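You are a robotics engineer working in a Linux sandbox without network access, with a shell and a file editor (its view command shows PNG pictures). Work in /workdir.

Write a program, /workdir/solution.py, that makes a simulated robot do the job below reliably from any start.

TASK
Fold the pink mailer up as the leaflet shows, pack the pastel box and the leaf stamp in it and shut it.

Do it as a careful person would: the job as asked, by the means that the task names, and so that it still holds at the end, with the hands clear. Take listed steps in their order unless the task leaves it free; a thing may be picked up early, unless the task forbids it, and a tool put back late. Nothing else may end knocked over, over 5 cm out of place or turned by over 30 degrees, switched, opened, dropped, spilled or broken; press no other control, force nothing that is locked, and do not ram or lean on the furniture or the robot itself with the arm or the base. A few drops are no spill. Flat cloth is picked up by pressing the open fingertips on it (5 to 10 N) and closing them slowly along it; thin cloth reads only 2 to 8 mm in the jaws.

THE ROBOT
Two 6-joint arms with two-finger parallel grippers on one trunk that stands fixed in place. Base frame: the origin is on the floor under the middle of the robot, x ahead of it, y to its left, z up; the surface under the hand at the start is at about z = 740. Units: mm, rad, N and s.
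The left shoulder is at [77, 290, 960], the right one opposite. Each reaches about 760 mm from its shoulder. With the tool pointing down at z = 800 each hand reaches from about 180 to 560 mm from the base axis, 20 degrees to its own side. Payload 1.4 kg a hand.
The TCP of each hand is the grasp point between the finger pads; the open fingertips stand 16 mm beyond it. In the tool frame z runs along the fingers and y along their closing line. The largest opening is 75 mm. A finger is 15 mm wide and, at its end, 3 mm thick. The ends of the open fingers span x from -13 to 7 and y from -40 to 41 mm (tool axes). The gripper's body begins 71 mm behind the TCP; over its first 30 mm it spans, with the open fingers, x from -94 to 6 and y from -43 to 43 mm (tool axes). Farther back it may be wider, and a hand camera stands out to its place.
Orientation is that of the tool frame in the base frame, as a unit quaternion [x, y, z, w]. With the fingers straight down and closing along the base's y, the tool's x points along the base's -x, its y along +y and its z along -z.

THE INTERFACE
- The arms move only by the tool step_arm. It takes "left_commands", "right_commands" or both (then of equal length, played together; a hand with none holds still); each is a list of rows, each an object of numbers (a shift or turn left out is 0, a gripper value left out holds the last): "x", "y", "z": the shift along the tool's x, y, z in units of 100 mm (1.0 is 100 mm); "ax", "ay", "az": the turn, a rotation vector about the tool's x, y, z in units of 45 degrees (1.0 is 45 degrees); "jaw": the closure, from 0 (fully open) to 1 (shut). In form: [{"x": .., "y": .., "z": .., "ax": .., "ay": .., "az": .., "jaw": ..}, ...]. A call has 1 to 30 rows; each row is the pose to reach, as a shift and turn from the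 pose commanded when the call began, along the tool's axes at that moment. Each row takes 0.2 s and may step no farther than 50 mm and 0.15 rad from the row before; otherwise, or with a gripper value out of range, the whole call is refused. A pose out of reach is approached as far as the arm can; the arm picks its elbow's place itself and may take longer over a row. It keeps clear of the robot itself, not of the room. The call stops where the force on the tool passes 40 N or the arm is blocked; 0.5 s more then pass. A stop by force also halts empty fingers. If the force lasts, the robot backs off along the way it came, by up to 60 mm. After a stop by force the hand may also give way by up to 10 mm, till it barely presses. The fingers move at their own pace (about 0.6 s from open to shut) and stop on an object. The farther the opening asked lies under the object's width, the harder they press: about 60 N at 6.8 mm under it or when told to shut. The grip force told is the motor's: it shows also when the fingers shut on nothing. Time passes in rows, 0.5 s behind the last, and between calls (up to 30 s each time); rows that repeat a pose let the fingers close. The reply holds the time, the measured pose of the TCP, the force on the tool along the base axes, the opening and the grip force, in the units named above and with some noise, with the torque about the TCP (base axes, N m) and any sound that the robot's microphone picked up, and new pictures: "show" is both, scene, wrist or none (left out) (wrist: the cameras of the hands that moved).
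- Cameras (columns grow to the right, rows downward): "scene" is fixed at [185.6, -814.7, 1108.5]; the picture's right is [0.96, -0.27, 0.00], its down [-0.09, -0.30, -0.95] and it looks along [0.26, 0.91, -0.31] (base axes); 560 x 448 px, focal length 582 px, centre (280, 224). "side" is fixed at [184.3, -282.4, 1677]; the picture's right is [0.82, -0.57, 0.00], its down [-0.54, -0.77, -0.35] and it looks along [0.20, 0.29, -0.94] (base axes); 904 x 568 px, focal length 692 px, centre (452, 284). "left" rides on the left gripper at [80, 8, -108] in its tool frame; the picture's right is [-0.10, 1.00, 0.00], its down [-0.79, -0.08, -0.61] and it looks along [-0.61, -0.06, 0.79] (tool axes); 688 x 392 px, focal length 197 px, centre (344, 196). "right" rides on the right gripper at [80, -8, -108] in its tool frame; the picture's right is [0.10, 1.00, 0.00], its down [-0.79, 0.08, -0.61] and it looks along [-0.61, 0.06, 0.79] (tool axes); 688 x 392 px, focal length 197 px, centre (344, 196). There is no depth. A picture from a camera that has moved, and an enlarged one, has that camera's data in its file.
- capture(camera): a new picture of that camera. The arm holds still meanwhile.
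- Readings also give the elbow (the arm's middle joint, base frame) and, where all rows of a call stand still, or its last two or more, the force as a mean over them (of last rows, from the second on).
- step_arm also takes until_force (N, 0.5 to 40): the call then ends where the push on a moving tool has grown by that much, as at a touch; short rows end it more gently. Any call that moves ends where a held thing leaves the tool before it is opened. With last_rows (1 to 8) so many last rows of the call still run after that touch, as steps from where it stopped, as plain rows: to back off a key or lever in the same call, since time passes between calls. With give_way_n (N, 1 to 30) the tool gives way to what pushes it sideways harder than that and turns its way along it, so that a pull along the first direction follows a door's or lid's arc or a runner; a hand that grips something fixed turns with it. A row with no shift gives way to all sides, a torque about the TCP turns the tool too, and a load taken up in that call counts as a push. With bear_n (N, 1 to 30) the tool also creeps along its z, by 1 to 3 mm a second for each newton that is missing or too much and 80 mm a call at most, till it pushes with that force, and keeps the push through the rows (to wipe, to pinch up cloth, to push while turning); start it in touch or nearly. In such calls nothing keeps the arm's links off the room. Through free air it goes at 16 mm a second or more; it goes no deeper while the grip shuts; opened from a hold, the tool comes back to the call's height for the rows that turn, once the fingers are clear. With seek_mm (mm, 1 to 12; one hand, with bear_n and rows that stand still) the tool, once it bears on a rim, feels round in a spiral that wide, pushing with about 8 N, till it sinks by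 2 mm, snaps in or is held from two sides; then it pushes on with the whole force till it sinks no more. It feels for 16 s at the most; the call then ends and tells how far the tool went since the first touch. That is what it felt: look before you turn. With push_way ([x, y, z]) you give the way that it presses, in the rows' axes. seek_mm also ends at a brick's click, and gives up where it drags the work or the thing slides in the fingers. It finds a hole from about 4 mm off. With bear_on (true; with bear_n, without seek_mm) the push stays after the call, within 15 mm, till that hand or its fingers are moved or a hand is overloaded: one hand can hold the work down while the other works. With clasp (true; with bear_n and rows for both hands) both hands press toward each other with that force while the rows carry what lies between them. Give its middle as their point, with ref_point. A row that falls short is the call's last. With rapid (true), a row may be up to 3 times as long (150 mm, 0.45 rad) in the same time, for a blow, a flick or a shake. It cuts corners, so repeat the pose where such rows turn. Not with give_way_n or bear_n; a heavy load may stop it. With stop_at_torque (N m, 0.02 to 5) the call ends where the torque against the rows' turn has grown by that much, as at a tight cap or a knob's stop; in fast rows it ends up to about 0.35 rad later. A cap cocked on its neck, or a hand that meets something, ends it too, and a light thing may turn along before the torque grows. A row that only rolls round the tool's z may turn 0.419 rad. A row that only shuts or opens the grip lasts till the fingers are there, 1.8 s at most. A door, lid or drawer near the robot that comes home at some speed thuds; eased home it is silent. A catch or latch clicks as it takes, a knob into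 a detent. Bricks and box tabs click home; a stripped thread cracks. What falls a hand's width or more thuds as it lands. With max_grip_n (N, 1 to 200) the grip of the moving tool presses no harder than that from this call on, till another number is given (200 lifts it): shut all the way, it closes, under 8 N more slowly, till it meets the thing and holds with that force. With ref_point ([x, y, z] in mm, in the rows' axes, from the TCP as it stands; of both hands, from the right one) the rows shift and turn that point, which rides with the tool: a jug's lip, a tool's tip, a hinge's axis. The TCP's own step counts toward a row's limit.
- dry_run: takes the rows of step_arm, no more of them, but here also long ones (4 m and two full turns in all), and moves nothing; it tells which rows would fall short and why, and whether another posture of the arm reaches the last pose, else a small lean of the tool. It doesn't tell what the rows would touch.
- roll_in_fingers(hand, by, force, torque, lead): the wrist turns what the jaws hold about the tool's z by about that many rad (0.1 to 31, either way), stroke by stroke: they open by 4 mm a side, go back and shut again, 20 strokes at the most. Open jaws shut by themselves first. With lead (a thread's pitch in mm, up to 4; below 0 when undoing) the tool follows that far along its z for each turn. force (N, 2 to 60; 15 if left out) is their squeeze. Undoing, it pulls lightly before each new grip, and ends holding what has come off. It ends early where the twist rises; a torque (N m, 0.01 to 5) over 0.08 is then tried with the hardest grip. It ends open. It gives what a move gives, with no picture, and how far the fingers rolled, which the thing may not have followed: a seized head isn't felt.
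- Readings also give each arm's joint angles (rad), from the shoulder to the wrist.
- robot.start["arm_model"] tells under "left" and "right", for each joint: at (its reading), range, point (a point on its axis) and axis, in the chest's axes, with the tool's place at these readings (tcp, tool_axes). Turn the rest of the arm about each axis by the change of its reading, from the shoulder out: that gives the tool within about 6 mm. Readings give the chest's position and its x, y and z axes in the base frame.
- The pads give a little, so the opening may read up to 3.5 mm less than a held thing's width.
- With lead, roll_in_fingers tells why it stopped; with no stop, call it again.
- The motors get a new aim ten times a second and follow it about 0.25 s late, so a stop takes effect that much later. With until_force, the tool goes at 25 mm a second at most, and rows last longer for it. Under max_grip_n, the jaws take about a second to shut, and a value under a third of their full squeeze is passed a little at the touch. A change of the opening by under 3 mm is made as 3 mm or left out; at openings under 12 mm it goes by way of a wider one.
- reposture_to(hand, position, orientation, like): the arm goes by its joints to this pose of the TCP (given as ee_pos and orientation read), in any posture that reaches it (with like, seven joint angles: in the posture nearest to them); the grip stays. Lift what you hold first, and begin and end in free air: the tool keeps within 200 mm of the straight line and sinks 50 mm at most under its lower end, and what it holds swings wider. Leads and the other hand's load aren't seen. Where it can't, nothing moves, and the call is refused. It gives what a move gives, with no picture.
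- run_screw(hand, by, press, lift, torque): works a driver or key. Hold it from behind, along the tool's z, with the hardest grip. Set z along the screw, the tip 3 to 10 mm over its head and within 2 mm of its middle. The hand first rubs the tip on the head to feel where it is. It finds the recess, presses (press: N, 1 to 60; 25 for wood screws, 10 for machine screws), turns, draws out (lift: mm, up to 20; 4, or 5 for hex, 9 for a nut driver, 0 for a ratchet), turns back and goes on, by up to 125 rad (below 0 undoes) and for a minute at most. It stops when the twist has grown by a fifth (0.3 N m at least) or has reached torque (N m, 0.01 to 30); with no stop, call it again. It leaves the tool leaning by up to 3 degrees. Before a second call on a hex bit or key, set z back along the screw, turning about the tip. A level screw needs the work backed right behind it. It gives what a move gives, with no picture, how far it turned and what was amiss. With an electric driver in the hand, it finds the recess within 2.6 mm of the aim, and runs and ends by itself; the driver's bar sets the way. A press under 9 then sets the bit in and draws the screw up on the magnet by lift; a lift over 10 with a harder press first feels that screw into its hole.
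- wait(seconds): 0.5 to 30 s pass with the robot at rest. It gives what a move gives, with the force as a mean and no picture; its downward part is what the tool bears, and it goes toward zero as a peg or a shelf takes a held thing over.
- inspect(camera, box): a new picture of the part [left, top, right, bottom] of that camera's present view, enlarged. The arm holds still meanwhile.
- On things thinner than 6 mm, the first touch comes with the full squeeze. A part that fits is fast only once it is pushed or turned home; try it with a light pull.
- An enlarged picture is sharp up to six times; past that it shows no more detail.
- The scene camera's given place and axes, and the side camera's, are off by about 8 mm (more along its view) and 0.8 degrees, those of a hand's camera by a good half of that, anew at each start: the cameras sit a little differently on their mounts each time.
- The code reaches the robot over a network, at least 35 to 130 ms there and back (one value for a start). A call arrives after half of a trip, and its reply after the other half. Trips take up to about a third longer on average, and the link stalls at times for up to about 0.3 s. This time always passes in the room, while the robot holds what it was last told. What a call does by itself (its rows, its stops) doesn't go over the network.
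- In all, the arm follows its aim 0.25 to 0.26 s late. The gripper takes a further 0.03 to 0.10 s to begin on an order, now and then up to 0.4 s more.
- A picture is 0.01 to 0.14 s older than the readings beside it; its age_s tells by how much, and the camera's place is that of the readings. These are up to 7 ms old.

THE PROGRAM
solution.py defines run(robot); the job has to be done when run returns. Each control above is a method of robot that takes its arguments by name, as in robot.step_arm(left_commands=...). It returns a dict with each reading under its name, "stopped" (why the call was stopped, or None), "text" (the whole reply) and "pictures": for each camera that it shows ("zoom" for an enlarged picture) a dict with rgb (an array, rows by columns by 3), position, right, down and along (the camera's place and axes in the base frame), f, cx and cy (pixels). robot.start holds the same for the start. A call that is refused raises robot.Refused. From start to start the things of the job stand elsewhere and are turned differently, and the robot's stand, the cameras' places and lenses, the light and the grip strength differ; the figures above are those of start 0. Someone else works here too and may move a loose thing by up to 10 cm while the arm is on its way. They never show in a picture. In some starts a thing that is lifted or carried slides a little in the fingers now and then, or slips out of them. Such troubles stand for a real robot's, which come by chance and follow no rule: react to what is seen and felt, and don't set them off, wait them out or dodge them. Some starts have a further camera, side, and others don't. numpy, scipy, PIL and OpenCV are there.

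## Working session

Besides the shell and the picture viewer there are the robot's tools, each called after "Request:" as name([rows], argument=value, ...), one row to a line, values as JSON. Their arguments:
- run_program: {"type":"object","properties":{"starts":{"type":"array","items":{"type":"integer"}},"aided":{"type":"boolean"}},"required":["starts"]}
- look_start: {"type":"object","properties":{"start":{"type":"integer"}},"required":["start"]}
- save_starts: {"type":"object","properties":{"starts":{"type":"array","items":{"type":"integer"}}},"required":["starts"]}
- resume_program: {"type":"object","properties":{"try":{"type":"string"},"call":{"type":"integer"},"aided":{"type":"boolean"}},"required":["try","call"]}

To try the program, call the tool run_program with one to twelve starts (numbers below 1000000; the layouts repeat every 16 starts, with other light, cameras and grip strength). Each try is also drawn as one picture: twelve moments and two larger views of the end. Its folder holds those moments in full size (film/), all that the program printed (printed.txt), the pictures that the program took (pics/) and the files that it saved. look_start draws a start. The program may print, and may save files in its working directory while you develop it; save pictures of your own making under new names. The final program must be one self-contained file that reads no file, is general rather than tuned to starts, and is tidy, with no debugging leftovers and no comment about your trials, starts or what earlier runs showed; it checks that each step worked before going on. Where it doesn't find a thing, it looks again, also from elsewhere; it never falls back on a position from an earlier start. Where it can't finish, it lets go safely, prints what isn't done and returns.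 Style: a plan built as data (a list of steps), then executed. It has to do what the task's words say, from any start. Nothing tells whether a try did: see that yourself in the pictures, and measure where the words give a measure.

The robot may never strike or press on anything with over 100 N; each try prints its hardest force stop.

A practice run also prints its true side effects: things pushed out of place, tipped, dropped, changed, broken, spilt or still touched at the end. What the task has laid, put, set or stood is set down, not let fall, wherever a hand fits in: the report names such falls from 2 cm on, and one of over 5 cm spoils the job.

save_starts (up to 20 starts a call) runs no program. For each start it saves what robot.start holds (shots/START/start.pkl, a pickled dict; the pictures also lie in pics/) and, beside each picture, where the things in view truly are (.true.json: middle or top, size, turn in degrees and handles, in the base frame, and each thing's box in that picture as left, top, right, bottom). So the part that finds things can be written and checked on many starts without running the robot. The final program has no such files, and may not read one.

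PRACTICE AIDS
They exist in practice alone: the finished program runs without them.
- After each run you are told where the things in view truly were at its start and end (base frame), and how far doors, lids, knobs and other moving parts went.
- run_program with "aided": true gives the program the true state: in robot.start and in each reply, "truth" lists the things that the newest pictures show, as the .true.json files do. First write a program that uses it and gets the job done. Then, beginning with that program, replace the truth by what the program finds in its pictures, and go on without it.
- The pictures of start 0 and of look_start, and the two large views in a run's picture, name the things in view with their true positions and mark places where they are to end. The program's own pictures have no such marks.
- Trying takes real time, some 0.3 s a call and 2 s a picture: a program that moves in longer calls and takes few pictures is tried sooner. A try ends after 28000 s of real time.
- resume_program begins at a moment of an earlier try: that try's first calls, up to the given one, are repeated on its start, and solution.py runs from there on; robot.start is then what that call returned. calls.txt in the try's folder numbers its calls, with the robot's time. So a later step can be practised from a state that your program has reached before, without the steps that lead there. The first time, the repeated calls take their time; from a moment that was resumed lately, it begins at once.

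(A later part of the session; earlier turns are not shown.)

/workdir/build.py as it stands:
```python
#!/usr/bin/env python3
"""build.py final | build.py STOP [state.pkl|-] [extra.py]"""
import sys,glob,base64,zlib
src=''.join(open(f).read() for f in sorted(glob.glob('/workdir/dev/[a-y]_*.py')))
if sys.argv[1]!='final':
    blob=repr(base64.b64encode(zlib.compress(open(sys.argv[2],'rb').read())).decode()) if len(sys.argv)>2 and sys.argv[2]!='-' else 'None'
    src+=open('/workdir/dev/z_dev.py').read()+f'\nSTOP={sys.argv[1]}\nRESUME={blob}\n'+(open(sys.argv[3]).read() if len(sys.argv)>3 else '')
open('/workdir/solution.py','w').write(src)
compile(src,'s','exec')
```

```bash
cd /workdir && ./build.py 16 && ls -la solution.py && cat dev/a_geom.py dev/b_arm.py
```

```text
-rw-r--r-- 1 agent agent 104924 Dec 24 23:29 solution.py
import math
from contextlib import suppress
from dataclasses import astuple, dataclass, replace
from functools import partial

import cv2
import numpy as np
from scipy.optimize import least_squares
from scipy.spatial.transform import Rotation

# ----------------------------------------------------------------------------------------------
# Geometry (mm; angles in degrees unless they are joint angles)
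# ----------------------------------------------------------------------------------------------
DEG = math.pi / 180
TABLE = 740.0
DOWN = np.diag([-1.0, 1.0, -1.0])
SIDE = {"left": 1, "right": -1}
OTHER = {"left": "right", "right": "left"}
UP, ZERO = np.array([0.0, 0.0, 1.0]), np.zeros(3)


def vec(*values):
    return np.array(values, float)


def unit(v):
    return v / (np.linalg.norm(v, axis=-1, keepdims=True) + 1e-12)


def rot(v):
    """Rotation matrix of a rotation vector (rad)."""
    return cv2.Rodrigues(np.asarray(v, float))[0]


def rotvec(R):
    return Rotation.from_matrix(R).as_rotvec()


def rx(a):
    c, s = math.cos(a), math.sin(a)
    return np.array([[1, 0, 0], [0, c, -s], [0, s, c]])


def ry(a):
    c, s = math.cos(a), math.sin(a)
    return np.array([[c, 0, s], [0, 1, 0], [-s, 0, c]])


def rz(a):
    c, s = math.cos(a), math.sin(a)
    return np.array([[c, -s, 0], [s, c, 0], [0, 0, 1]])


def attitude(roll=0.0, ahead=0.0, left=0.0):
    """Tool axes: fingers down, their flared side turned `roll` to the left of straight ahead,
    then tilted so that the tips point `ahead` degrees forward and `left` degrees to the left."""
    return rot(vec(left, -ahead, 0) * DEG) @ rz(roll * DEG) @ DOWN


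def table_of(keys, *columns):
    """A function that reads each column at a key, in between its rows too."""
    return lambda key: [float(np.interp(key, keys, column)) for column in columns]


class Trouble(Exception):
    """A step cannot be finished."""


# ----------------------------------------------------------------------------------------------
# Arms
# ----------------------------------------------------------------------------------------------
WRIST_TO_TCP = vec(44, 0, 166.8)
TCP_TO_TIP = vec(-1, 0, 16)
TIP_CORNER = vec(5.2, 0, 15.7)      # the corner of the shut fingers that their camera sees
JOINT_LOW = vec(-2.58, -1.53, 0.05, -1.535, 0.04, -2.055)
JOINT_HIGH = vec(3.0, 2.05, 3.05, 1.535, 3.1, 2.055)
PLAY = vec(0.2, 0.08, 0.08, 0.05, 0.1, 0.07) * DEG
FRICTION = vec(0.3, 0.95, 0.8, 0.55, 0.55, 0.5) * DEG
STIFFNESS = vec(80, 80, 80, 11, 10, 10)     # N m per rad
DECK_FRONT, DECK_TOP = 161, 861             # the deck that the arms stand on
# Balls round the left hand, from its tips: x, y, z, radius, and the share of the opening that adds
# to y. The last two are its camera and its wrist.
BULGES = np.array([(x, s * y, z, r, s * share) for s in (-1, 1) for x, y, z, r, share in (
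    (6, 10, -30, 8, 0.5), (6, 24, -76, 6, 0.5), (-94, 13, -66, 8, 0.5), (6, 43, -95, 3, 0), (-94, 43, -95, 3, 0))]
    + [(85, 7, -138, 21, 0), (-45, 0, -183, 40, 0)])
LENS = {"left": (vec(79.8, 7.8, -108.3), rot([-0.49557, -0.54752, 1.6019])),
        "right": (vec(79.8, -7.8, -108.3), rot([-0.53341, -0.48375, 1.41611]))}


def forward(side, q):
    """TCP pose at the joint angles q."""
    turn, pitch = rz(-side * q[0]), ry(q[1] + q[2] + q[3])
    wrist = rx(-side * (q[4] - math.pi / 2)) @ rz(-side * q[5])
    p = (vec(20, 0, 0) + ry(q[1]) @ vec(0, 0, 264) + ry(q[1] + q[2]) @ vec(-60, 0, 245)
         + pitch @ (vec(0, 0, 73.5) + wrist @ WRIST_TO_TCP))
    return vec(60, 300 * side, 960) + turn @ p, turn @ pitch @ wrist


def inverse(side, p, R):
    """Joint angles of a TCP pose. Beyond the arm's length, the elbow comes out overstretched."""
    w = p - R @ WRIST_TO_TCP - vec(60, 300 * side, 960)
    heading = math.atan2(w[1], w[0])
    M = rz(-heading) @ R
    pitch = math.atan2(M[0, 2], M[2, 2]) % (2 * math.pi)
    r, z = math.hypot(w[0], w[1]) - 20 - 73.5 * math.sin(pitch), w[2] - 73.5 * math.cos(pitch)
    fore = math.hypot(60, 245)
    c = (r * r + z * z - 264 ** 2 - fore ** 2) / (2 * 264 * fore)
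    bend = math.acos(np.clip(c, -1, 0.99)) - 7 * max(c - 0.99, 0)
    shoulder = math.atan2(r, z) - math.atan2(fore * math.sin(bend), 264 + fore * c)
    elbow = bend + math.atan2(60, 245)
    return vec(-side * heading, shoulder, elbow, pitch - shoulder - elbow,
               math.pi / 2 + side * math.asin(np.clip(M[1, 2], -1, 1)),
               -side * math.atan2(M[1, 0], M[1, 1]))


def strain(side, q, point, force):
    """How far the joints must be commanded beyond q for a point of the tool to push with `force`."""
    def place(q):
        p, R = forward(side, q)
        return p + R @ point
    if not force.any():
        return np.zeros(6)
    return np.array([(place(q + 1e-3 * e) - place(q)) @ force for e in np.eye(6)]) / STIFFNESS


def tip_depth(R, opening=0.0):
    """How far the lowest point of the fingertips lies under their middle."""
    return 5.0 * abs(R[2, 0]) + (1.5 + opening / 2) * abs(R[2, 1]) + 1 - abs(R[2, 2])


def deck_gaps(side, p, R, opening):
    """How far the parts of a hand stay from the deck, given its TCP pose."""
    parts = p + (TCP_TO_TIP + BULGES[:, :3] + BULGES[:, 4:] * (0, opening, 0)) * (1, side, 1) @ R.T
    outside = parts[:, ::2] - (DECK_FRONT, DECK_TOP)
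    return np.hypot(*np.maximum(outside, 0).T) + np.minimum(outside.max(1), 0) - BULGES[:, 3]


def sag(q):
    """How much gravity loads each joint, as a share of the shoulder's full load."""
    upper, fore, hand = math.sin(q[1]), math.sin(q[1] + q[2] - 0.24), math.sin(q[1] + q[2] + q[3])
    return vec(0, 0.8 * upper + 0.45 * fore + 0.12 * hand, 0.45 * fore + 0.12 * hand, 0.24 * hand, 0, 0)


@dataclass
class Aim:
    """A waypoint of a hand. What is left out stays as it was."""
    p: np.ndarray = None        # the end of the working finger's pad
    R: np.ndarray = None
    gap: float = None           # between the pads
    push: np.ndarray = None     # N, at p
    finger: float = None        # which one works: -1 or 1 along the tool's y, 0 for their middle
    shut: bool = None           # the jaws squeeze what keeps them `gap` apart

    def after(self, last):
        aim = Aim(*(old if new is None else new for old, new in zip(astuple(last), astuple(self))))
        if self.p is None:
            aim.p = last.p + last.R[:, 1] * (aim.finger - last.finger) * last.gap / 2
        return aim

    def middle(self):
        return self.p - self.R[:, 1] * self.finger * self.gap / 2

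    def point(self):
        """Where p lies in the tool's frame."""
        return TCP_TO_TIP + vec(0, self.finger * self.gap / 2, 0)

    def towards(self, other, t):
        """The aim a share t of the way to another one."""
        start = Aim(finger=other.finger).after(self)
        p, gap, push, finger = (a + t * (b - a) for a, b in (
            (start.p, other.p), (self.gap, other.gap), (self.push, other.push), (self.finger, other.finger)))
        R = self.R @ rot(t * rotvec(self.R.T @ other.R))
        return Aim(p + R[:, 1] * (finger - other.finger) * gap / 2, R, gap, push, finger, other.shut)


class Arm:
    """One arm. Poses are those of the middle of the fingertips, as they truly stand.

    `errors` holds what the readings leave out: joint offsets (6), the shift (3) and tilt (2) of
    the arm's foot, the shift (3) and turn (3) of the camera on its mount, and the joints' sag."""

    SPREAD = np.r_[[3.0] * 6, 8, 8, 4, 0.4, 0.4, [4.0] * 3, [0.5] * 3, 0.6]

    def __init__(self, name):
        self.name, self.side = name, SIDE[name]
        self.errors = np.zeros(18)
        self.friction = FRICTION.copy()
        self.droop = np.zeros(6)
        self.way = np.zeros(6)       # the way each joint last moved, -1 to 1
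        self.trim = np.zeros(6)      # extra joint command found by settling
        self.q = self.sent = self.aim = self.wanted = None

    def foot(self, errors):
        tilt = rot(vec(errors[9], errors[10], 0) * DEG)
        base = vec(60, 300 * self.side, 919)
        return base - tilt @ base + errors[6:9], tilt

    def tip_at(self, q, way, errors):
        p, R = forward(self.side, q + (errors[:6] + errors[17] * sag(q)) * DEG - PLAY * way)
        shift, tilt = self.foot(errors)
        return shift + tilt @ (p + R @ TCP_TO_TIP), tilt @ R

    def lens_at(self, q, way, errors):
        p, R = self.tip_at(q, way, errors)
        place, axes = LENS[self.name]
        return p + R @ (place - TCP_TO_TIP + errors[11:14]), R @ rot(errors[14:17] * DEG) @ axes

    def tip(self):
        return self.tip_at(self.q, self.way, self.errors)

    def joints_for(self, p, R):
        shift, tilt = self.foot(self.errors)
        q = inverse(self.side, tilt.T @ (p - R @ TCP_TO_TIP - shift), tilt.T @ R)
        q = q - self.errors[:6] * DEG
        return q - self.errors[17] * sag(q) * DEG

    def margins(self, p, R, opening=0.0, strained=0.0):
        """How far (rad, or mm / 200) a pose is from each joint limit and from the robot's deck, both
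        truly and as it is commanded."""
        q = self.joints_for(p, R)
        gaps = np.minimum(deck_gaps(self.side, p - R @ TCP_TO_TIP, R, opening),
                          deck_gaps(self.side, *forward(self.side, q + strained), opening))
        return np.r_[q - JOINT_LOW, JOINT_HIGH - q, q[2] - 0.58, gaps / 200]

    def room(self, p, R):
        return self.margins(p, R).min()

    def eased(self, aim):
        """The aim, with the tool turned as little as it takes to leave the arm room."""
        def lack(turn):
            turned = replace(aim, R=rot(turn) @ aim.R)
            return 0.03 - self.margins(turned.middle(), turned.R, aim.gap, strained)
        turn, strained = ZERO, strain(self.side, self.joints_for(aim.middle(), aim.R), aim.point(), aim.push)
        for _ in range(14):
            now = lack(turn)
            if now.max() < 0.003:
                return replace(aim, R=rot(turn) @ aim.R)
            slopes = np.array([now - lack(turn + 0.01 * e) for e in np.eye(3)]).T[now > 0] / 0.01
            step = np.linalg.solve(slopes.T @ slopes + 0.02 * np.eye(3), slopes.T @ now[now > 0])
            turn = turn + step * min(1, 0.06 / (np.linalg.norm(step) + 1e-9))
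        raise Trouble(f"the {self.name} hand cannot reach {np.round(aim.p)}")

    def read(self, reply):
        q = np.delete(np.array(reply[self.name + "_joint angles"], float), 2)
        self.q, self.width = q, reply[self.name + "_gripper_width"]
        self.force = np.array(reply[self.name + "_ft_force"], float)

    def command(self, aim):
        """The row to send for an aim: it leads each joint by its friction and by the push."""
        eased = self.eased(aim)
        q = self.joints_for(eased.middle(), eased.R)
        step = (q - self.wanted) / (0.12 * DEG)
        way = np.clip(self.way + step, -1, 1)
        self.trim *= np.exp(-np.abs(step) / 30) * (np.abs(way - self.way) < 0.5)
        self.way, self.wanted, self.aim = way, q, aim
        return self.lead()

    def lead(self):
        aim = self.aim
        q = (self.wanted + self.way * (self.friction + PLAY) + self.droop + self.trim
             + strain(self.side, self.wanted, aim.point(), aim.push))
        p, R = forward(self.side, np.clip(q, JOINT_LOW, JOINT_HIGH))
        p[0] += max(4 - deck_gaps(self.side, p, R, aim.gap).min(), 0)
        return p, R, 0.0 if aim.shut else aim.gap

    def lag(self):
        return self.wanted + self.way * PLAY - self.q

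    def learn_friction(self, ways, lags):
        """Correct the lead from how far the joints lagged after moves in free air."""
        for j in range(6):
            A = np.c_[ways[:, j], np.ones(len(ways))]
            more, bias = np.linalg.solve(A.T @ A + np.eye(2), A.T @ lags[:, j])
            self.friction[j] += more
            self.droop[j] += bias

    def correct(self, errors):
        """Take on new errors: the same joint angles now mean another pose."""
        self.errors = errors
        self.aim = Aim(*self.tip_at(self.wanted, np.zeros(6), self.errors), finger=0).after(self.aim)


class Rig:
    """Both arms and the cameras."""

    def __init__(self, robot):
        self.robot = robot
        self.arms = {name: Arm(name) for name in SIDE}
        self.clicks = 0
        self.take(robot.start)
        for arm in self.arms.values():
            arm.aim, arm.sent = Aim(*arm.tip(), arm.width, ZERO, 0, False), forward(arm.side, arm.q)

    def call(self, control, **arguments):
        try:
            reply = getattr(self.robot, control)(**arguments)
        except self.robot.Refused as refusal:
            raise Trouble(f"{control} was refused: {refusal}")
        self.clicks += sum("click" in line for line in reply.get("text", "").splitlines() if "heard" in line)
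        return reply

    def take(self, reply):
        self.reply = reply
        for arm in self.arms.values():
            arm.read(reply)
        return reply

    def anchor(self, name):
        """Aim at where the hand stands, and tell the arm so: this makes the commanded pose known."""
        arm = self.arms[name]
        arm.aim = Aim(*arm.tip(), push=ZERO, finger=0).after(arm.aim)
        arm.wanted = arm.joints_for(arm.aim.middle(), arm.aim.R)
        arm.way, arm.trim = np.zeros(6), np.zeros(6)
        p, R = arm.lead()[:2]
        with suppress(Trouble):
            self.take(self.call("reposture_to", hand=name, position=p.tolist(),
                                orientation=Rotation.from_matrix(R).as_quat().tolist(),
                                like=np.insert(arm.wanted, 2, 0.0).tolist()))
            arm.sent = p, R

    def move(self, paths, speed=30.0, hold=0, **options):
        """Run each hand through its aims, at `speed` mm a row. Two hands pass theirs together."""
        paths = {n: p if isinstance(p, list) else [p] for n, p in paths.items()}
        rows = {n: [] for n in paths}
        legs = max(len(p) for p in paths.values())
        for leg in range(legs):
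            ends = {n: (self.arms[n].aim, (p[leg] if leg < len(p) else Aim()).after(self.arms[n].aim))
                    for n, p in paths.items()}
            count = math.ceil(max(max(np.linalg.norm(b.middle() - a.middle()) / speed,
                                      np.linalg.norm(rotvec(a.R.T @ b.R)) / min(0.1, speed * 0.012),
                                      np.linalg.norm(b.push - a.push) / 4, 1) for a, b in ends.values()))
            shares = list(np.arange(1, count + 1) / count)
            if leg == legs - 1 and speed > 12:
                shares[-1:] = [1 - 0.45 / count, 1 - 0.15 / count, 1.0]
            for n, (a, b) in ends.items():
                rows[n] += [self.arms[n].command(a.towards(b, t)) for t in shares]
        return self.play({n: r + r[-1:] * hold for n, r in rows.items()}, **options)

    def play(self, rows, **options):
        """Send commanded TCP poses, halving steps that are too long for one row."""
        k, last = 0, {n: self.arms[n].sent for n in rows}
        while k < len(next(iter(rows.values()))):
            turns = {n: rotvec(last[n][1].T @ rows[n][k][1]) for n in rows}
            if any(np.linalg.norm(rows[n][k][0] - last[n][0]) > 48
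                   or np.linalg.norm(turns[n]) > 0.145 for n in rows):
                for n in rows:
                    rows[n].insert(k, ((last[n][0] + rows[n][k][0]) / 2,
                                       last[n][1] @ rot(turns[n] / 2), rows[n][k][2]))
            else:
                last, k = {n: rows[n][k] for n in rows}, k + 1
        size = math.ceil(k / math.ceil(k / 30))
        for first in range(0, k, size):
            commands = {}
            for n in rows:
                (p0, R0), part = self.arms[n].sent, rows[n][first:first + size]
                commands[n + "_commands"] = [
                    dict(zip(("x", "y", "z", "ax", "ay", "az", "jaw"),
                             map(float, (*(R0.T @ (p - p0) / 100), *(rotvec(R0.T @ R) / (45 * DEG)),
                                         np.clip(1 - opening / 75, 0, 1)))))
                    for p, R, opening in part]
                self.arms[n].sent = part[-1][:2]
            reply = self.take(self.call("step_arm", **commands, **options))
            if reply["stopped"] or "out of reach" in reply["text"]:
                for n in rows:
                    self.arms[n].sent = forward(SIDE[n], self.arms[n].q)
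                raise Trouble(reply["stopped"] or "a pose is out of reach")
        return self.reply

    def wait(self, seconds):
        self.take(self.call("wait", seconds=seconds))

    def miss(self, name):
        arm = self.arms[name]
        return arm.tip()[0] - arm.aim.middle()

    def settle(self, *names, within=0.8):
        """In free air, take out what is left between the wanted and the measured joint angles."""
        for _ in range(4):
            late = [self.arms[n] for n in names if np.linalg.norm(self.miss(n)) > within]
            if not late:
                return
            for arm in late:
                lag = arm.lag()
                off = np.abs(lag) > 0.07 * DEG
                back = off & (lag * arm.way < 0)
                arm.trim = np.where(back, -np.sign(lag) * 0.15 * arm.friction,
                                    arm.trim + off * np.clip(lag, -DEG, DEG))
                arm.way = np.where(back, np.sign(lag), arm.way)
            self.play({arm.name: [arm.lead()] for arm in late})
```

```bash
cd /workdir && cat dev/c_pic.py dev/d_flat.py
```

```text
# ----------------------------------------------------------------------------------------------
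# Pictures
# ----------------------------------------------------------------------------------------------
PINK, GREEN = vec(0.35, 0.0), vec(-0.13, -0.21)     # log(R/G), log(B/G) in neutral light


def sample(image, xy):
    return cv2.remap(image, xy[..., 0].astype(np.float32), xy[..., 1].astype(np.float32),
                     cv2.INTER_LINEAR, borderMode=cv2.BORDER_CONSTANT, borderValue=0)


def chroma(rgb):
    logs = np.log(rgb + 4)
    return logs[..., [0, 2]] - logs[..., 1:2]


def colour_cast(rgb):
    """The shift of chroma that best explains a picture as pink card on the green top."""
    smooth = cv2.GaussianBlur(rgb.astype(np.float32), (0, 0), 1.2)
    ab = chroma(smooth)[(smooth.max(-1) > 50) & (smooth.max(-1) < 245)]
    counts = np.histogram2d(ab[:, 0], ab[:, 1], 200, [[-1, 1], [-1, 1]])[0].astype(np.float32)
    counts = cv2.GaussianBlur(counts, (0, 0), 1.5)
    shifts = np.stack(np.meshgrid(np.arange(-0.2, 0.3, 0.005), np.arange(-0.2, 0.2, 0.005)), -1)
    score = np.prod([sample(counts, (shifts + c)[..., ::-1] * 100 + 99.5) + 1
                     for c in (PINK, GREEN)], axis=0)
    return shifts.reshape(-1, 2)[score.argmax()]


class Picture:
    """A picture with its camera's pose, masks of what is pink card and green top, and a map of the
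    thin pale lines that are the card's cut edges."""

    def __init__(self, data, cast, camera):
        self.camera, self.rgb, self.joints = camera, data["rgb"], None
        self.p = np.array(data["position"], float)
        U, _, V = np.linalg.svd(np.array([data["right"], data["down"], data["along"]], float).T)
        self.R, self.f, self.c = U @ V, data["f"], vec(data["cx"], data["cy"]) - 0.5
        self.smooth = cv2.GaussianBlur(self.rgb.astype(np.float32), (0, 0), 0.7)
        self.smooth *= np.exp(-vec(cast[0], 0, cast[1])).astype(np.float32)
        self.ab, self.light = chroma(self.smooth), self.smooth.max(-1)
        a, b = self.ab[..., 0], self.ab[..., 1]
        self.pink = (a > 0.2) & (a < 0.8) & (np.abs(b) < 0.14) & (self.light > 35)
        self.green = (a < -0.02) & (a > -0.3) & (b < -0.09) & (b > -0.35) & (self.light > 20)
        self.ground = self.pink | self.green
        self.near_card = cv2.dilate(self.pink.astype(np.float32), np.ones((7, 7))) * (self.light > 45)
        dip = cv2.morphologyEx(np.hypot(a, b), cv2.MORPH_BLACKHAT, np.ones((5, 5)))
        self.pale = cv2.GaussianBlur(np.clip(dip / 0.12 - 0.3, 0, 1.5) * self.near_card, (0, 0), 1.0)

    def project(self, X, p=None, R=None):
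        Y = (X - (self.p if p is None else p)) @ (self.R if R is None else R)
        return self.c + self.f * Y[..., :2] / np.maximum(Y[..., 2:], 1)

    def on_plane(self, xy, z):
        rays = np.concatenate([(xy - self.c) / self.f, np.ones(xy.shape[:-1] + (1,))], -1) @ self.R.T
        return self.p + rays * ((z - self.p[2]) / rays[..., 2:])

    def from_above(self, image, corner, size, step, z):
        """`image` laid on the plane at height z: rows go along x and columns along y."""
        x, y = np.meshgrid(corner[0] + step * np.arange(size[0]),
                           corner[1] + step * np.arange(size[1]), indexing="ij")
        X = np.stack([x, y, np.full_like(x, z, float)], -1)
        xy = np.where(((X - self.p) @ self.R[:, 2] > 5)[..., None], self.project(X), -9)
        return sample(image.astype(np.float32), np.clip(xy, -9, 3000))

    def rims(self, xy, normal, reach, card=True):
        """Along each normal, the offset (px) of the nearest step from pink card out to the green
        top, or else from anything else out to either of them."""
        t = np.arange(-reach - 3, reach + 3.01, 0.5)
        line = np.clip(xy[:, None] + normal[:, None] * t[None, :, None], -9, 3000)
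        if card:
            inner, outer, level = self.pink, self.green, self.smooth[..., 0] - 1.05 * self.smooth[..., 1]
        else:
            inner, outer = ~self.ground, self.ground
            level = cv2.GaussianBlur(inner.astype(np.float32), (0, 0), 1.0)
        inner, outer, level = (sample(m.astype(np.float32), line) for m in (inner, outer, level))
        slope, t = level[:, 5:-7] - level[:, 7:-5], t[6:-6]
        score = slope * ((inner[:, :-12] > 0.5) & (outer[:, 12:] > 0.5)) * (1 - 0.5 * np.abs(t) / (reach + 1))
        return peak(score, slope, t)

    def cuts(self, xy, normal, reach):
        """Along each normal, the offset (px) of the nearest cut edge."""
        t = np.arange(-reach, reach + 0.01, 0.5)
        pale = sample(self.pale, np.clip(xy[:, None] + normal[:, None] * t[None, :, None], -9, 3000))
        return peak((pale - 0.25) * (1 - 0.5 * np.abs(t) / (reach + 1)), pale, t)

    def cover(self, body, scale=1):
        """The mask of what a body covers in this picture, `scale` times as fine."""
        mask = np.zeros(np.multiply(self.light.shape, scale), np.uint8)
        for shift, axes, outline, height in body.slabs():
            low, high = (np.int32(8 * scale * np.clip(self.project(
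                shift + outline @ axes[:, :2].T + z * axes[:, 2]), -3000, 3000)) for z in (0, height))
            for face in [low, high, *np.stack([low, np.roll(low, 1, 0), np.roll(high, 1, 0), high], 1)]:
                cv2.fillPoly(mask, [face], 1, shift=3)
        return mask


def peak(score, curve, t):
    """Per row: where (in t) the score is highest, refined on the curve, and whether it is > 0."""
    i, k = np.arange(len(score)), score.argmax(1)
    before, after = curve[i, np.maximum(k - 1, 0)], curve[i, np.minimum(k + 1, len(t) - 1)]
    bend = np.minimum(before - 2 * curve[i, k] + after, -1e-6)
    return t[k] + (t[1] - t[0]) * np.clip(0.5 * (before - after) / bend, -1, 1), score[i, k] > 0


def along_edges(outline, step=4.0, spare=1.5):
    """Points along a closed outline, with the direction of their edge."""
    points, ways = [], []
    for a, b in zip(outline, np.roll(outline, -1, 0)):
        length = np.linalg.norm(b - a)
        if length > 2 * spare + 1:
            n = max(1, int(length / step))
            for t in (np.arange(n) + 0.5) / n:
                points.append(a + (b - a) * (spare + t * (length - 2 * spare)) / length)
                ways.append((b - a) / length)
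    return np.array(points), np.array(ways)


def fit_outline(pictures, make, start, spread, card=True, reaches=(10, 6, 4, 3, 3)):
    """The numbers x for which the body make(x) has the outline seen in the pictures, starting
    from `start`, which is good to about `spread`. Also gives how many outline points agree."""
    x, agree = np.array(start, float), 0
    for reach in reaches:
        body = make(x)
        X, way = body.edges()
        matches = []
        for picture in pictures:
            xy = picture.project(X)
            normal = unit(picture.project(X + way) - xy) @ [[0, -1], [1, 0]]
            mask = picture.cover(body, 3)
            free = [(sample(mask, 3 * np.clip(xy[:, None] + k * normal[:, None] * vec(0.8, 2, 3.5)[:, None],
                                              -9, 3000)) == 0).all(1) for k in (1, -1)]
            normal[free[1]] *= -1
            rims = np.flatnonzero(free[0] ^ free[1])
            kinds = ([(rims[rims >= CUT_COUNT], picture.rims), (body.cuts_seen(picture.p), picture.cuts)] if card
                     else [(rims, partial(picture.rims, card=False))])
            for index, search in kinds:
                index = index[(X[index] - picture.p) @ picture.R[:, 2] > 30]
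                if len(index):
                    offset, seen = search(xy[index], normal[index], reach)
                    index, offset = index[seen], offset[seen]
                    matches.append((picture, index, normal[index], (xy[index] * normal[index]).sum(1) + offset))
        if sum(len(match[1]) for match in matches) < 12:
            return x, 0

        def gaps(x):
            X = make(x).edges()[0]
            return np.concatenate([(p.project(X[i]) * n).sum(1) - found for p, i, n, found in matches])

        r = gaps(x)
        J = np.array([gaps(x + 0.05 * e) - r for e in np.eye(len(x))]).T / 0.05
        prior, change = np.diag(4 / np.square(spread)), np.zeros(len(x))
        for _ in range(5):
            weight = 1 / (1 + ((r + J @ change) / max(0.8, reach / 4)) ** 2)
            change = -np.linalg.solve(J.T @ (J * weight[:, None]) + prior,
                                      J.T @ (weight * r) + prior @ (x - start))
        x, agree = x + change, int((np.abs(r + J @ change) < 1.5).sum())
    return x, agree


def best_match(votes, step, outline, turns, ring):
    """Score, map cell and turn at which an outline has the most votes in it and the fewest in a
    ring round it."""
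    half = int((np.linalg.norm(outline, axis=1).max() + ring) / step) + 1
    best = (-1.0, (0, 0), 0.0)
    for turn in turns:
        shape = np.zeros((2 * half + 1,) * 2, np.float32)
        corners = outline @ rz(turn * DEG)[:2, :2].T / step + half
        cv2.fillPoly(shape, [np.int32(np.round(corners[:, ::-1]))], 1)
        wider = cv2.dilate(shape, np.ones((2 * round(ring / step) + 1,) * 2))
        score = cv2.filter2D(votes, -1, 2 * shape - wider, borderType=cv2.BORDER_CONSTANT) / wider.sum()
        if score.max() > best[0]:
            best = score.max(), np.unravel_index(score.argmax(), score.shape), turn
    return best


# ----------------------------------------------------------------------------------------------
# The flat blank: finding it, and calibrating the cameras and the arms on its outline
# ----------------------------------------------------------------------------------------------
# The mailer's frame: origin on the table under the middle of its floor, u to the lid, v to the left.
CARD = 3.0
HALF_OUTLINE = [
    (-101.7, 0), (-103.2, 5.5), (-107.2, 9.5), (-112.5, 11), (-112.5, 85.6), (-110.7, 85.6),
    (-109, 108), (-95, 133), (-58, 133), (-54.8, 130), (-54.8, 92), (-53, 92), (-53, 150.3),
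    (-49, 150.3), (-46, 215.7), (-9.5, 215.7), (-8, 218.5), (8, 218.5), (9.5, 215.7), (46, 215.7),
    (49, 150.3), (53, 150.3), (53, 92), (54.8, 92), (54.8, 130), (58, 133), (95, 133), (109, 108),
    (110.7, 85.6), (112.7, 85.6), (112.7, 78), (115, 78), (116.5, 88), (122, 100), (131, 110),
    (143, 120), (157.5, 129.5), (188, 129.5), (206, 78), (212.7, 78), (212.7, 73), (245, 73),
    (253.5, 71.3), (260.7, 66.5), (265.5, 59.4), (267.2, 51)]
OUTLINE = np.array(HALF_OUTLINE + [(u, -v) for u, v in HALF_OUTLINE[:0:-1]])
RIM, RIM_WAY = along_edges(OUTLINE)
MAP_CORNER, MAP_STEP, MAP_SIZE = vec(-100, -700), 4.0, (300, 350)


def find_blank(pictures, near=None):
    """Rough pose (x, y, turn) of the flat blank, and the share of it that was seen to fit."""
    votes = sum(p.from_above(p.pink * 1.0 - p.green, MAP_CORNER, MAP_SIZE, MAP_STEP, TABLE + CARD)
                for p in pictures).clip(-1, 1)
    turns = np.arange(-90, 91, 3) if near is None else near[2] + np.arange(-12, 13, 2)
    share, cell, turn = best_match(votes, MAP_STEP, OUTLINE, turns, 20)
    return vec(*(MAP_CORNER + MAP_STEP * np.array(cell)), turn), share


def fit_camera(picture, pose, reaches=(25, 15, 8, 5, 3, 3)):
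    """The camera pose that lays the outline of the flat blank (at `pose`) on the picture.
    Returns place, axes, the weight matrix of the fit and the number of points that agree."""
    turn = rz(pose[2] * DEG)
    X = np.c_[RIM, np.zeros(len(RIM))] @ turn.T + vec(pose[0], pose[1], 0)
    way = np.c_[RIM_WAY, np.zeros(len(RIM))] @ turn.T
    out = np.cross([0, 0, 1], way)
    p, R = picture.p, picture.R
    for reach in reaches:
        X[:, 2] = TABLE + np.where(((p - X) * out).sum(1) > 0, 0.3, CARD - 0.3)
        xy = picture.project(X, p, R)
        normal = unit(picture.project(X + way, p, R) - xy) @ [[0, -1], [1, 0]]
        normal *= np.sign(((picture.project(X + out, p, R) - xy) * normal).sum(1))[:, None]
        offset, seen = picture.rims(xy, normal, reach)
        seen &= (X - p) @ R[:, 2] > 20
        if seen.sum() < 30:
            return p, R, np.zeros((6, 6)), 0
        found = (xy + normal * offset[:, None])[seen]

        def gaps(d):
            return ((picture.project(X[seen], p + d[:3], rot(d[3:] * DEG) @ R) - found)
                    * normal[seen]).sum(1)

        for _ in range(4):
            r = gaps(np.zeros(6))
            J = np.array([gaps(0.01 * e) - r for e in np.eye(6)]).T / 0.01
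            weight = 1 / (1 + (r / max(0.5, reach / 4)) ** 2)
            H = J.T @ (J * weight[:, None])
            d = -np.linalg.solve(H + 0.01 * np.eye(6), J.T @ (weight * r))
            p, R = p + d[:3], rot(d[3:] * DEG) @ R
    return p, R, H, int((np.abs(r) < 1).sum())


def placed(pose):
    """Origin and axes of the mailer's frame at a pose (x, y, turn)."""
    return vec(pose[0], pose[1], TABLE), rz(pose[2] * DEG)


def camera_on_blank(picture, near):
    """The camera's place and axes in the frame of the flat blank, or None."""
    pose, share = find_blank([picture], near)
    if share < 0.2:
        return None
    p, R, weights, agree = fit_camera(picture, pose)
    if agree < 90 or np.linalg.eigvalsh(weights)[0] < (0.1 if picture.camera in SIDE else 0):
        return None
    origin, axes = placed(pose)
    return axes.T @ (p - origin), axes.T @ R


def fingertip_ray(picture, name):
    """The direction (camera axes) of the shut fingers' tip, from an enlarged picture of it over
    the card; None if it isn't clear."""
    axes = LENS[name][1]
    red = cv2.GaussianBlur(picture.smooth[..., 0] - picture.smooth[..., 1], (0, 0), 1.2)
    card, finger = cv2.dilate(red, np.ones((17, 17))), cv2.erode(red, np.ones((17, 17)))
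    dark = (red < 15) | ((finger < 15) & (red < (card + finger) / 2))
    dark = cv2.morphologyEx((dark & ~picture.green).astype(np.uint8), cv2.MORPH_OPEN, np.ones((7, 7)))
    count, labels, stats, _ = cv2.connectedComponentsWithStats(dark)
    if count < 2:
        return None
    y, x = np.nonzero(labels == 1 + stats[1:, cv2.CC_STAT_AREA].argmax())
    rays = np.c_[(np.c_[x, y] - picture.c) / picture.f, np.ones(len(x))] @ axes.T
    outward, across = (rays[:, :2] / rays[:, 2:]).T
    cap = across[outward > outward.max() - 0.012]
    if not 0.02 < np.ptp(cap) < 0.06:
        return None
    return unit(axes.T @ vec(outward.max(), cap.mean(), 1))


def fit_arms(arms, pose, views, rays, touches):
    """Both arms' errors and the blank's pose, from views (hand, joints, way, camera place, axes),
    fingertip rays by hand, and touches on the card (hand, joints, way).
    Returns the pose and each view's misfit at the fingertips (mm)."""
    def errors(x, name):
        return x[3:].reshape(2, -1)[0 if name == "left" else 1]

    def view_gaps(x):
        origin, axes = placed(x[:3])
        rows = []
        for name, q, way, p, R in views:
            place, lens = LENS[name]
            p0, R0 = arms[name].lens_at(q, way, errors(x, name))
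            at_tip = origin + axes @ p - p0 + (axes @ R - R0) @ lens.T @ (TCP_TO_TIP - place)
            rows.append(np.r_[at_tip / 0.5, rotvec(axes @ R @ R0.T) / (0.12 * DEG)])
        return np.array(rows)

    def gaps(x):
        rows = [view_gaps(x).ravel(), x[3:] / np.tile(Arm.SPREAD, 2)]
        for name, ray in rays.items():
            e, (place, lens) = errors(x, name), LENS[name]
            rows.append(np.cross(rot(e[14:17] * DEG) @ lens @ ray, TIP_CORNER - place - e[11:14]) / 0.2)
        for name, q, way in touches:
            p, R = arms[name].tip_at(q, way, errors(x, name))
            rows.append([(p[2] - tip_depth(R) - TABLE - CARD) / 0.15])
        return np.concatenate(rows)

    x = least_squares(gaps, np.r_[pose, arms["left"].errors, arms["right"].errors], max_nfev=8).x
    x = least_squares(gaps, x, loss="soft_l1", f_scale=2.0, max_nfev=15).x
    misfit = 0.5 * np.linalg.norm(view_gaps(x)[:, :3], axis=1)
    if misfit.max() > 6 and len(views) > 15:
        return fit_arms(arms, pose, [view for view, gap in zip(views, misfit) if gap < misfit.max()], rays, touches)
    for name, arm in arms.items():
        arm.correct(errors(x, name))
    return x[:3], misfit
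```

```bash
cd /workdir && cat dev/e_model.py dev/f_things.py
```

```text
# ----------------------------------------------------------------------------------------------
# The mailer as hinged panels
# ----------------------------------------------------------------------------------------------
def mirrored(half):
    return half + [(u, -v) for u, v in half[::-1]]


def list_panels():
    """Name: (parent, a point of the hinge, the way out from it, outline), all as on the flat blank."""
    panels = {
        "floor": (None, (0, 0), (1, 0), mirrored([(-51.6, 88.3), (51.6, 88.3)])),
        "front": ("floor", (-51.6, 0), (-1, 0), mirrored(
            [(-102, 2.5), (-107.2, 9.5), (-112.5, 11), (-112.5, 85.6), (-51.6, 85.6)])),
        "back": ("floor", (51.6, 0), (1, 0), mirrored([(51.6, 85.6), (112.4, 85.6)])),
        "lid": ("back", (112.4, 0), (1, 0), mirrored([(112.4, 78), (212.2, 78)])),
        "tuck": ("lid", (212.2, 0), (1, 0), mirrored(
            [(212.2, 73), (245, 73), (253.5, 71.3), (260.7, 66.5), (265.5, 59.4), (267.2, 51)]))}
    ear = [(54.8, 85), (54.8, 130), (58, 133), (95, 133), (109, 108), (110.7, 85)]
    for hand, s in SIDE.items():
        for name, parent, v, outline in (
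                ("front ear", "front", 85, [(-u, v) for u, v in ear]),
                ("back ear", "back", 85, ear),
                ("wing", "lid", 77, [(115, 77), (116.5, 88), (122, 100), (131, 110), (143, 120),
                                     (157.5, 129.5), (188, 129.5), (206, 77)]),
                ("outer wall", "floor", 88.3, [(-53, 88.3), (-53, 149.3), (53, 149.3), (53, 88.3)]),
                ("wall top", hand + " outer wall", 149.3, [(-49, 149.3), (-49, 156.1), (49, 156.1), (49, 149.3)]),
                ("inner wall", hand + " wall top", 156.1, [(-49, 156.1), (-46, 215.7), (-9.5, 215.7), (-8, 218.5),
                                                           (8, 218.5), (9.5, 215.7), (46, 215.7), (49, 156.1)])):
            panels[f"{hand} {name}"] = (parent, (np.mean(outline, 0)[0], s * v), (0, s),
                                        [(u, s * v) for u, v in outline])
    return {name: (*panel[:3], np.array(panel[3], float)) for name, panel in panels.items()}


PANELS = list_panels()
PANEL_EDGES = {name: along_edges(panel[3], 5.0) for name, panel in PANELS.items()}


def on_panel(name, uv):
    """Which of these points of the flat blank belong to a panel."""
    outline = PANELS[name][3]
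    a, b = outline - uv[:, None], np.roll(outline, -1, 0) - uv[:, None]
    return np.abs(np.arctan2(a[..., 0] * b[..., 1] - a[..., 1] * b[..., 0], (a * b).sum(-1)).sum(1)) > 3


def cut_edges(name):
    """Points, directions and outward normals of a panel's edges that are cut across the flutes."""
    points, ways = PANEL_EDGES[name]
    out = ways @ [[0, -1], [1, 0]]
    out[on_panel(name, points + out)] *= -1
    free = (np.abs(ways[:, 1]) > 0.6) & ~np.any([on_panel(other, points + 4 * out) for other in PANELS
                                                 if name == PANELS[other][0] or other == PANELS[name][0]], 0)
    return points[free], ways[free], out[free]


PANEL_CUTS = {name: cut_edges(name) for name in PANELS}
CUT_COUNT = sum(len(points) for points, _, _ in PANEL_CUTS.values())


class Mailer:
    """Where the mailer stands (x, y, turn) and how far each panel is folded."""

    def __init__(self, pose, folds=None):
        self.pose = np.array(pose, float)
        self.folds = {name: 0.0 for name in PANELS if name != "floor"} | (folds or {})
        self.origin, self.axes = placed(self.pose)
        self.frames = {"floor": (self.origin, self.axes)}

    def folded(self, folds):
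        return Mailer(self.pose, self.folds | folds)

    def frame(self, name):
        """Shift and turn that take a point of the flat blank to where its panel has it now."""
        if name not in self.frames:
            parent, hinge, out, _ = PANELS[name]
            shift, axes = self.frame(parent)
            pivot, turn = vec(*hinge, CARD / 2), rot(vec(out[1], -out[0], 0) * self.folds[name] * DEG)
            self.frames[name] = shift + axes @ (pivot - turn @ pivot), axes @ turn
        return self.frames[name]

    def at(self, u, v, z, panel="floor"):
        shift, axes = self.frame(panel)
        return shift + axes @ vec(u, v, z)

    def way(self, u, v, z, panel="floor"):
        return self.frame(panel)[1] @ vec(u, v, z)

    def local(self, point):
        return (point - self.origin) @ self.axes

    def turned(self, roll=0.0, ahead=0.0, left=0.0):
        return self.axes @ attitude(roll, ahead, left)

    def slabs(self):
        return [(*self.frame(name), panel[3], CARD) for name, panel in PANELS.items()]

    def lay(self, edges, z):
        """Edges of the flat blank (points and directions, by panel), as they stand now."""
        rows = [(shift + z * axes[:, 2] + points @ axes[:, :2].T, *[way @ axes[:, :2].T for way in ways])
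                for name, (points, *ways) in edges.items() for shift, axes in [self.frame(name)]]
        return [np.concatenate(column) for column in zip(*rows)]

    def edges(self):
        """Points and directions: first the middles of the cut edges, then the rims of both faces."""
        return [np.concatenate(column) for column in zip(
            self.lay(PANEL_CUTS, CARD / 2), self.lay(PANEL_EDGES, 0.3), self.lay(PANEL_EDGES, CARD - 0.3))]

    def cuts_seen(self, eye):
        """The numbers of the points on cut edges that face an eye and that no panel hides from it."""
        X, _, out = self.lay(PANEL_CUTS, CARD / 2)
        index = np.flatnonzero((unit(eye - X) * out).sum(1) > 0.35)
        for name in PANELS:
            shift, axes = self.frame(name)
            a, b = ((p - shift) @ axes - CARD / 2 * UP for p in (X[index] + out[index], eye))
            crossing = a + (b - a) * (a[:, 2] / (a[:, 2] - b[2] + 1e-9))[:, None]
            index = index[~((a[:, 2] * b[2] < -1) & on_panel(name, crossing[:, :2]))]
        return index


def between(hinge, low, high, step=10):
    return [{hinge: angle} for angle in range(low, high + 1, step)]


def hangs_on(name, hinges):
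    return name is not None and (name in hinges or hangs_on(PANELS[name][0], hinges))


def search_pose(pictures, box, loose, reach):
    """The pose within `reach` at which most of the panels that don't hang on a `loose` hinge are
    seen as pink."""
    points = np.concatenate([
        [box.local(box.at(*(0.9 * point + 0.1 * PANELS[name][3].mean(0)), CARD / 2, name)) for point in points[::3]]
        for name, (points, _) in PANEL_EDGES.items() if not hangs_on(name, loose)])
    best = box.pose
    for span, turn, count in ((reach, min(reach / 2, 36), 21), (reach / 7, 4, 9)):
        steps = np.linspace(-1, 1, count)
        shifts = np.stack(np.meshgrid(steps, steps, [0.0]), -1).reshape(-1, 3) * span
        scored = []
        for angle in best[2] + turn * steps[::2]:
            X = (points @ rz(angle * DEG).T + vec(*best[:2], TABLE))[None] + shifts[:, None]
            score = sum(sample(p.pink - 2 * p.green.astype(np.float32), np.clip(p.project(X), -9, 3000)).mean(1)
                        for p in pictures) / len(pictures)
            score -= 2e-4 * (np.linalg.norm(shifts[:, :2] + best[:2] - box.pose[:2], axis=1) + abs(angle - box.pose[2]))
            scored.append((score.max(), *(best[:2] + shifts[score.argmax(), :2]), angle))
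        best = vec(*max(scored)[1:])
    return best


def mismatch(pictures, box):
    """How badly a state of the mailer fits the pictures; only differences count."""
    total = 0.0
    for p in pictures:
        mask = p.cover(box) > 0
        pixel = (np.linalg.norm(box.origin - p.p) / p.f) ** 2
        total += pixel * (0.2 * mask.sum() + 0.8 * p.green[mask].sum() - 1.2 * p.pink[mask].sum())
        xy = np.clip(p.project(box.lay(PANEL_CUTS, CARD / 2)[0]), -9, 3000)[None]
        pale = cv2.dilate(p.pale, np.ones((3, 3))).clip(0, 0.7) - 0.2 * p.near_card
        total -= 30 * sample(pale, xy)[0, box.cuts_seen(p.p)].sum()
    return total / len(pictures)


def fit_mailer(pictures, box, choices, reach):
    """The mailer's state from pictures, starting from `box`. `choices` holds lists of folds, of
    each of which one is the case. Gives None unless the result fits well."""
    def refine(box, spreads):
        names = list(spreads)

        def make(x):
            return Mailer(x[:3], box.folds | dict(zip(names, x[3:])))
        x, agree = fit_outline(pictures, make, np.r_[box.pose, [box.folds[n] for n in names]],
                               np.r_[20, 20, 10, list(spreads.values())])
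        return make(x), agree

    loose = {name for options in choices for name in options[0]}
    box = Mailer(search_pose(pictures, box, loose, reach), box.folds)
    for _ in range(2 if choices else 1):
        for options in choices:
            box = min((box.folded(folds) for folds in [{}, *options]), key=lambda other: (
                mismatch(pictures, other) + 0.6 * sum(abs(other.folds[n] - box.folds[n]) for n in options[0])))
        box, agree = refine(box, {n: 6.0 if n in loose else 2.0 for n, angle in box.folds.items()
                                  if n in loose or hangs_on(n, {k for k, a in box.folds.items() if abs(a) > 5})})
    inside = [(p, cv2.erode(p.cover(box), np.ones((5, 5))) > 0) for p in pictures]
    pink, green = (sum(getattr(p, colour)[mask].sum() for p, mask in inside) for colour in ("pink", "green"))
    return box if agree > 60 and green < 0.05 * pink else None


# ----------------------------------------------------------------------------------------------
# The things to pack, and the free part of the table
# ----------------------------------------------------------------------------------------------
SIZES = {"pastel box": (96, 52, 18), "leaf stamp": (62, 44, 18)}


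def rectangle(length, width):
    return np.array([(-1, -1), (-1, 1), (1, 1), (1, -1)]) * (length / 2, width / 2)


class Thing:
    """A block with its middle at (x, y), its length turned by `turn` and its foot at height z."""

    def __init__(self, name, pose, z=TABLE):
        self.name, self.pose, self.z = name, np.array(pose, float), z
        self.length, self.width, self.height = SIZES[name]
        self.outline = rectangle(self.length, self.width)
        self.foot, self.axes = vec(*pose[:2], z), rz(pose[2] * DEG)

    def slabs(self):
        return [(self.foot, self.axes, self.outline, self.height)]

    def edges(self):
        points, ways = along_edges(self.outline, 3.0)
        X = [np.c_[points, np.full(len(points), z)] for z in (0, self.height)]
        X += [np.c_[self.outline, np.full(4, z)] for z in np.arange(3, self.height - 2, 3)]
        way = [np.c_[ways, np.zeros(len(ways))]] * 2 + [np.tile(UP, (4, 1))] * (len(X) - 2)
        return self.foot + np.concatenate(X) @ self.axes.T, np.concatenate(way) @ self.axes.T


def colours_of(name, picture):
    """Masks of the colours of a thing's top: all of them, and the one that marks it out."""
    a, b = picture.ab[..., 0], picture.ab[..., 1]
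    bright = picture.light > 0.7 * np.median(picture.light[picture.ground]) if picture.ground.any() else a > 9
    if name == "leaf stamp":
        tan = (a > 0.04) & (a < 0.5) & (b > -0.56) & (b < -0.24) & (picture.light > 40)
        return tan, (a < -0.15) & (b < -0.1) & ~picture.green | tan
    blue = (b > 0.22) & (picture.light > 30)
    return ~picture.ground & (bright | blue), blue


def find_thing(name, pictures, near=None, reach=0.0):
    """A thing lying on the table, anywhere or within `reach` of a point; None if it isn't seen."""
    length, width, height = SIZES[name]
    corner, size, step = (MAP_CORNER, MAP_SIZE, MAP_STEP) if near is None else (
        near[:2] - reach - 80, (int(reach + 80),) * 2, 2.0)
    found = []
    for picture in pictures:
        own, mark = colours_of(name, picture)
        own, mark, ground = (picture.from_above(m, corner, size, step, TABLE + height)
                             for m in (own, mark, picture.ground))
        window = (round(44 / step),) * 2
        votes = own * (cv2.blur(mark, (2 * window[0],) * 2) > 0.02) - ground
        hollow = cv2.dilate((cv2.blur(mark, window) > 0.05).astype(np.uint8), np.ones(window))
        score, cell, turn = best_match(np.where(hollow > 0, votes, np.minimum(votes, 0)), step,
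                                       rectangle(length, width), np.arange(0, 180, 10), 16)
        thing = Thing(name, vec(*(corner + step * np.array(cell)), turn))
        inside = picture.cover(thing) > 0
        if score > 0.55 and inside.any() and colours_of(name, picture)[0][inside].mean() > 0.4:
            found.append((score, thing))
    for _, thing in sorted(found, key=lambda match: -match[0]):
        pose, agree = fit_outline(pictures, partial(Thing, name), thing.pose, (20, 20, 20), card=False)
        if agree > 35:
            return Thing(name, pose)
    return None


def top_view(picture, thing, spare=-2):
    """The colours of a thing's top and of `spare` mm round it, in its own axes, 2 mm to a cell."""
    along, across = np.meshgrid(*(np.arange(-size / 2 - spare, size / 2 + spare + 1, 2.0)
                                  for size in (thing.length, thing.width)), indexing="ij")
    X = thing.foot + np.stack([along, across, np.full_like(along, thing.height)], -1) @ thing.axes.T
    colours = np.dstack([picture.ab, 0.4 * np.log(picture.light + 4)]).astype(np.float32)
    return sample(colours, np.clip(picture.project(X), -9, 3000))


def find_by_print(picture, near, face, reach=60):
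    """The thing whose top looks like `face`, within `reach` of where `near` lies; None if it isn't
    seen. Unlike its colours, its print is the same in the mailer's pink shade."""
    def match(turn):
        thing = Thing(near.name, (*near.pose[:2], turn), near.z)
        score = cv2.matchTemplate(top_view(picture, thing, reach - 2), face, cv2.TM_CCOEFF_NORMED)
        shift = 2 * vec(*np.unravel_index(score.argmax(), score.shape), reach / 2) - reach
        return score.max(), *(thing.foot + thing.axes @ shift)[:2], turn
    rough = max(map(match, range(0, 360, 8)))[3]
    score, *pose = max(map(match, range(rough - 6, rough + 7, 2)))
    return Thing(near.name, pose, near.z) if score > 0.6 else None


def footprint(shapes, margin=0.0):
    """The cells of the table's map under outlines, each given with its pose (x, y, turn)."""
    cells = np.zeros(MAP_SIZE, np.uint8)
    for outline, pose in shapes:
        corners = (outline @ rz(pose[2] * DEG)[:2, :2].T + pose[:2] - MAP_CORNER) / MAP_STEP
        cv2.fillPoly(cells, [np.int32(np.round(corners[:, ::-1]))], 1)
    return cv2.distanceTransform(1 - cells, cv2.DIST_L2, 3) * MAP_STEP <= margin


def free_table(pictures, shapes):
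    """The cells that are seen as green top, or lie under the given outlines."""
    green = np.any([p.from_above(cv2.erode(p.green.astype(np.uint8), np.ones((3, 3))),
                                 MAP_CORNER, MAP_SIZE, MAP_STEP, TABLE) > 0.9 for p in pictures], 0)
    green = cv2.morphologyEx(green.astype(np.uint8), cv2.MORPH_OPEN, np.ones((3, 3)))
    labels = cv2.connectedComponents(green | footprint(shapes, 14))[1]
    top = labels == np.bincount(labels[green > 0]).argmax()
    hull = np.zeros(MAP_SIZE, np.uint8)
    cv2.fillConvexPoly(hull, cv2.convexHull(cv2.findNonZero(green * top)), 1)
    return (cv2.morphologyEx(top.astype(np.uint8), cv2.MORPH_CLOSE, np.ones((7, 7))) & hull) > 0
```

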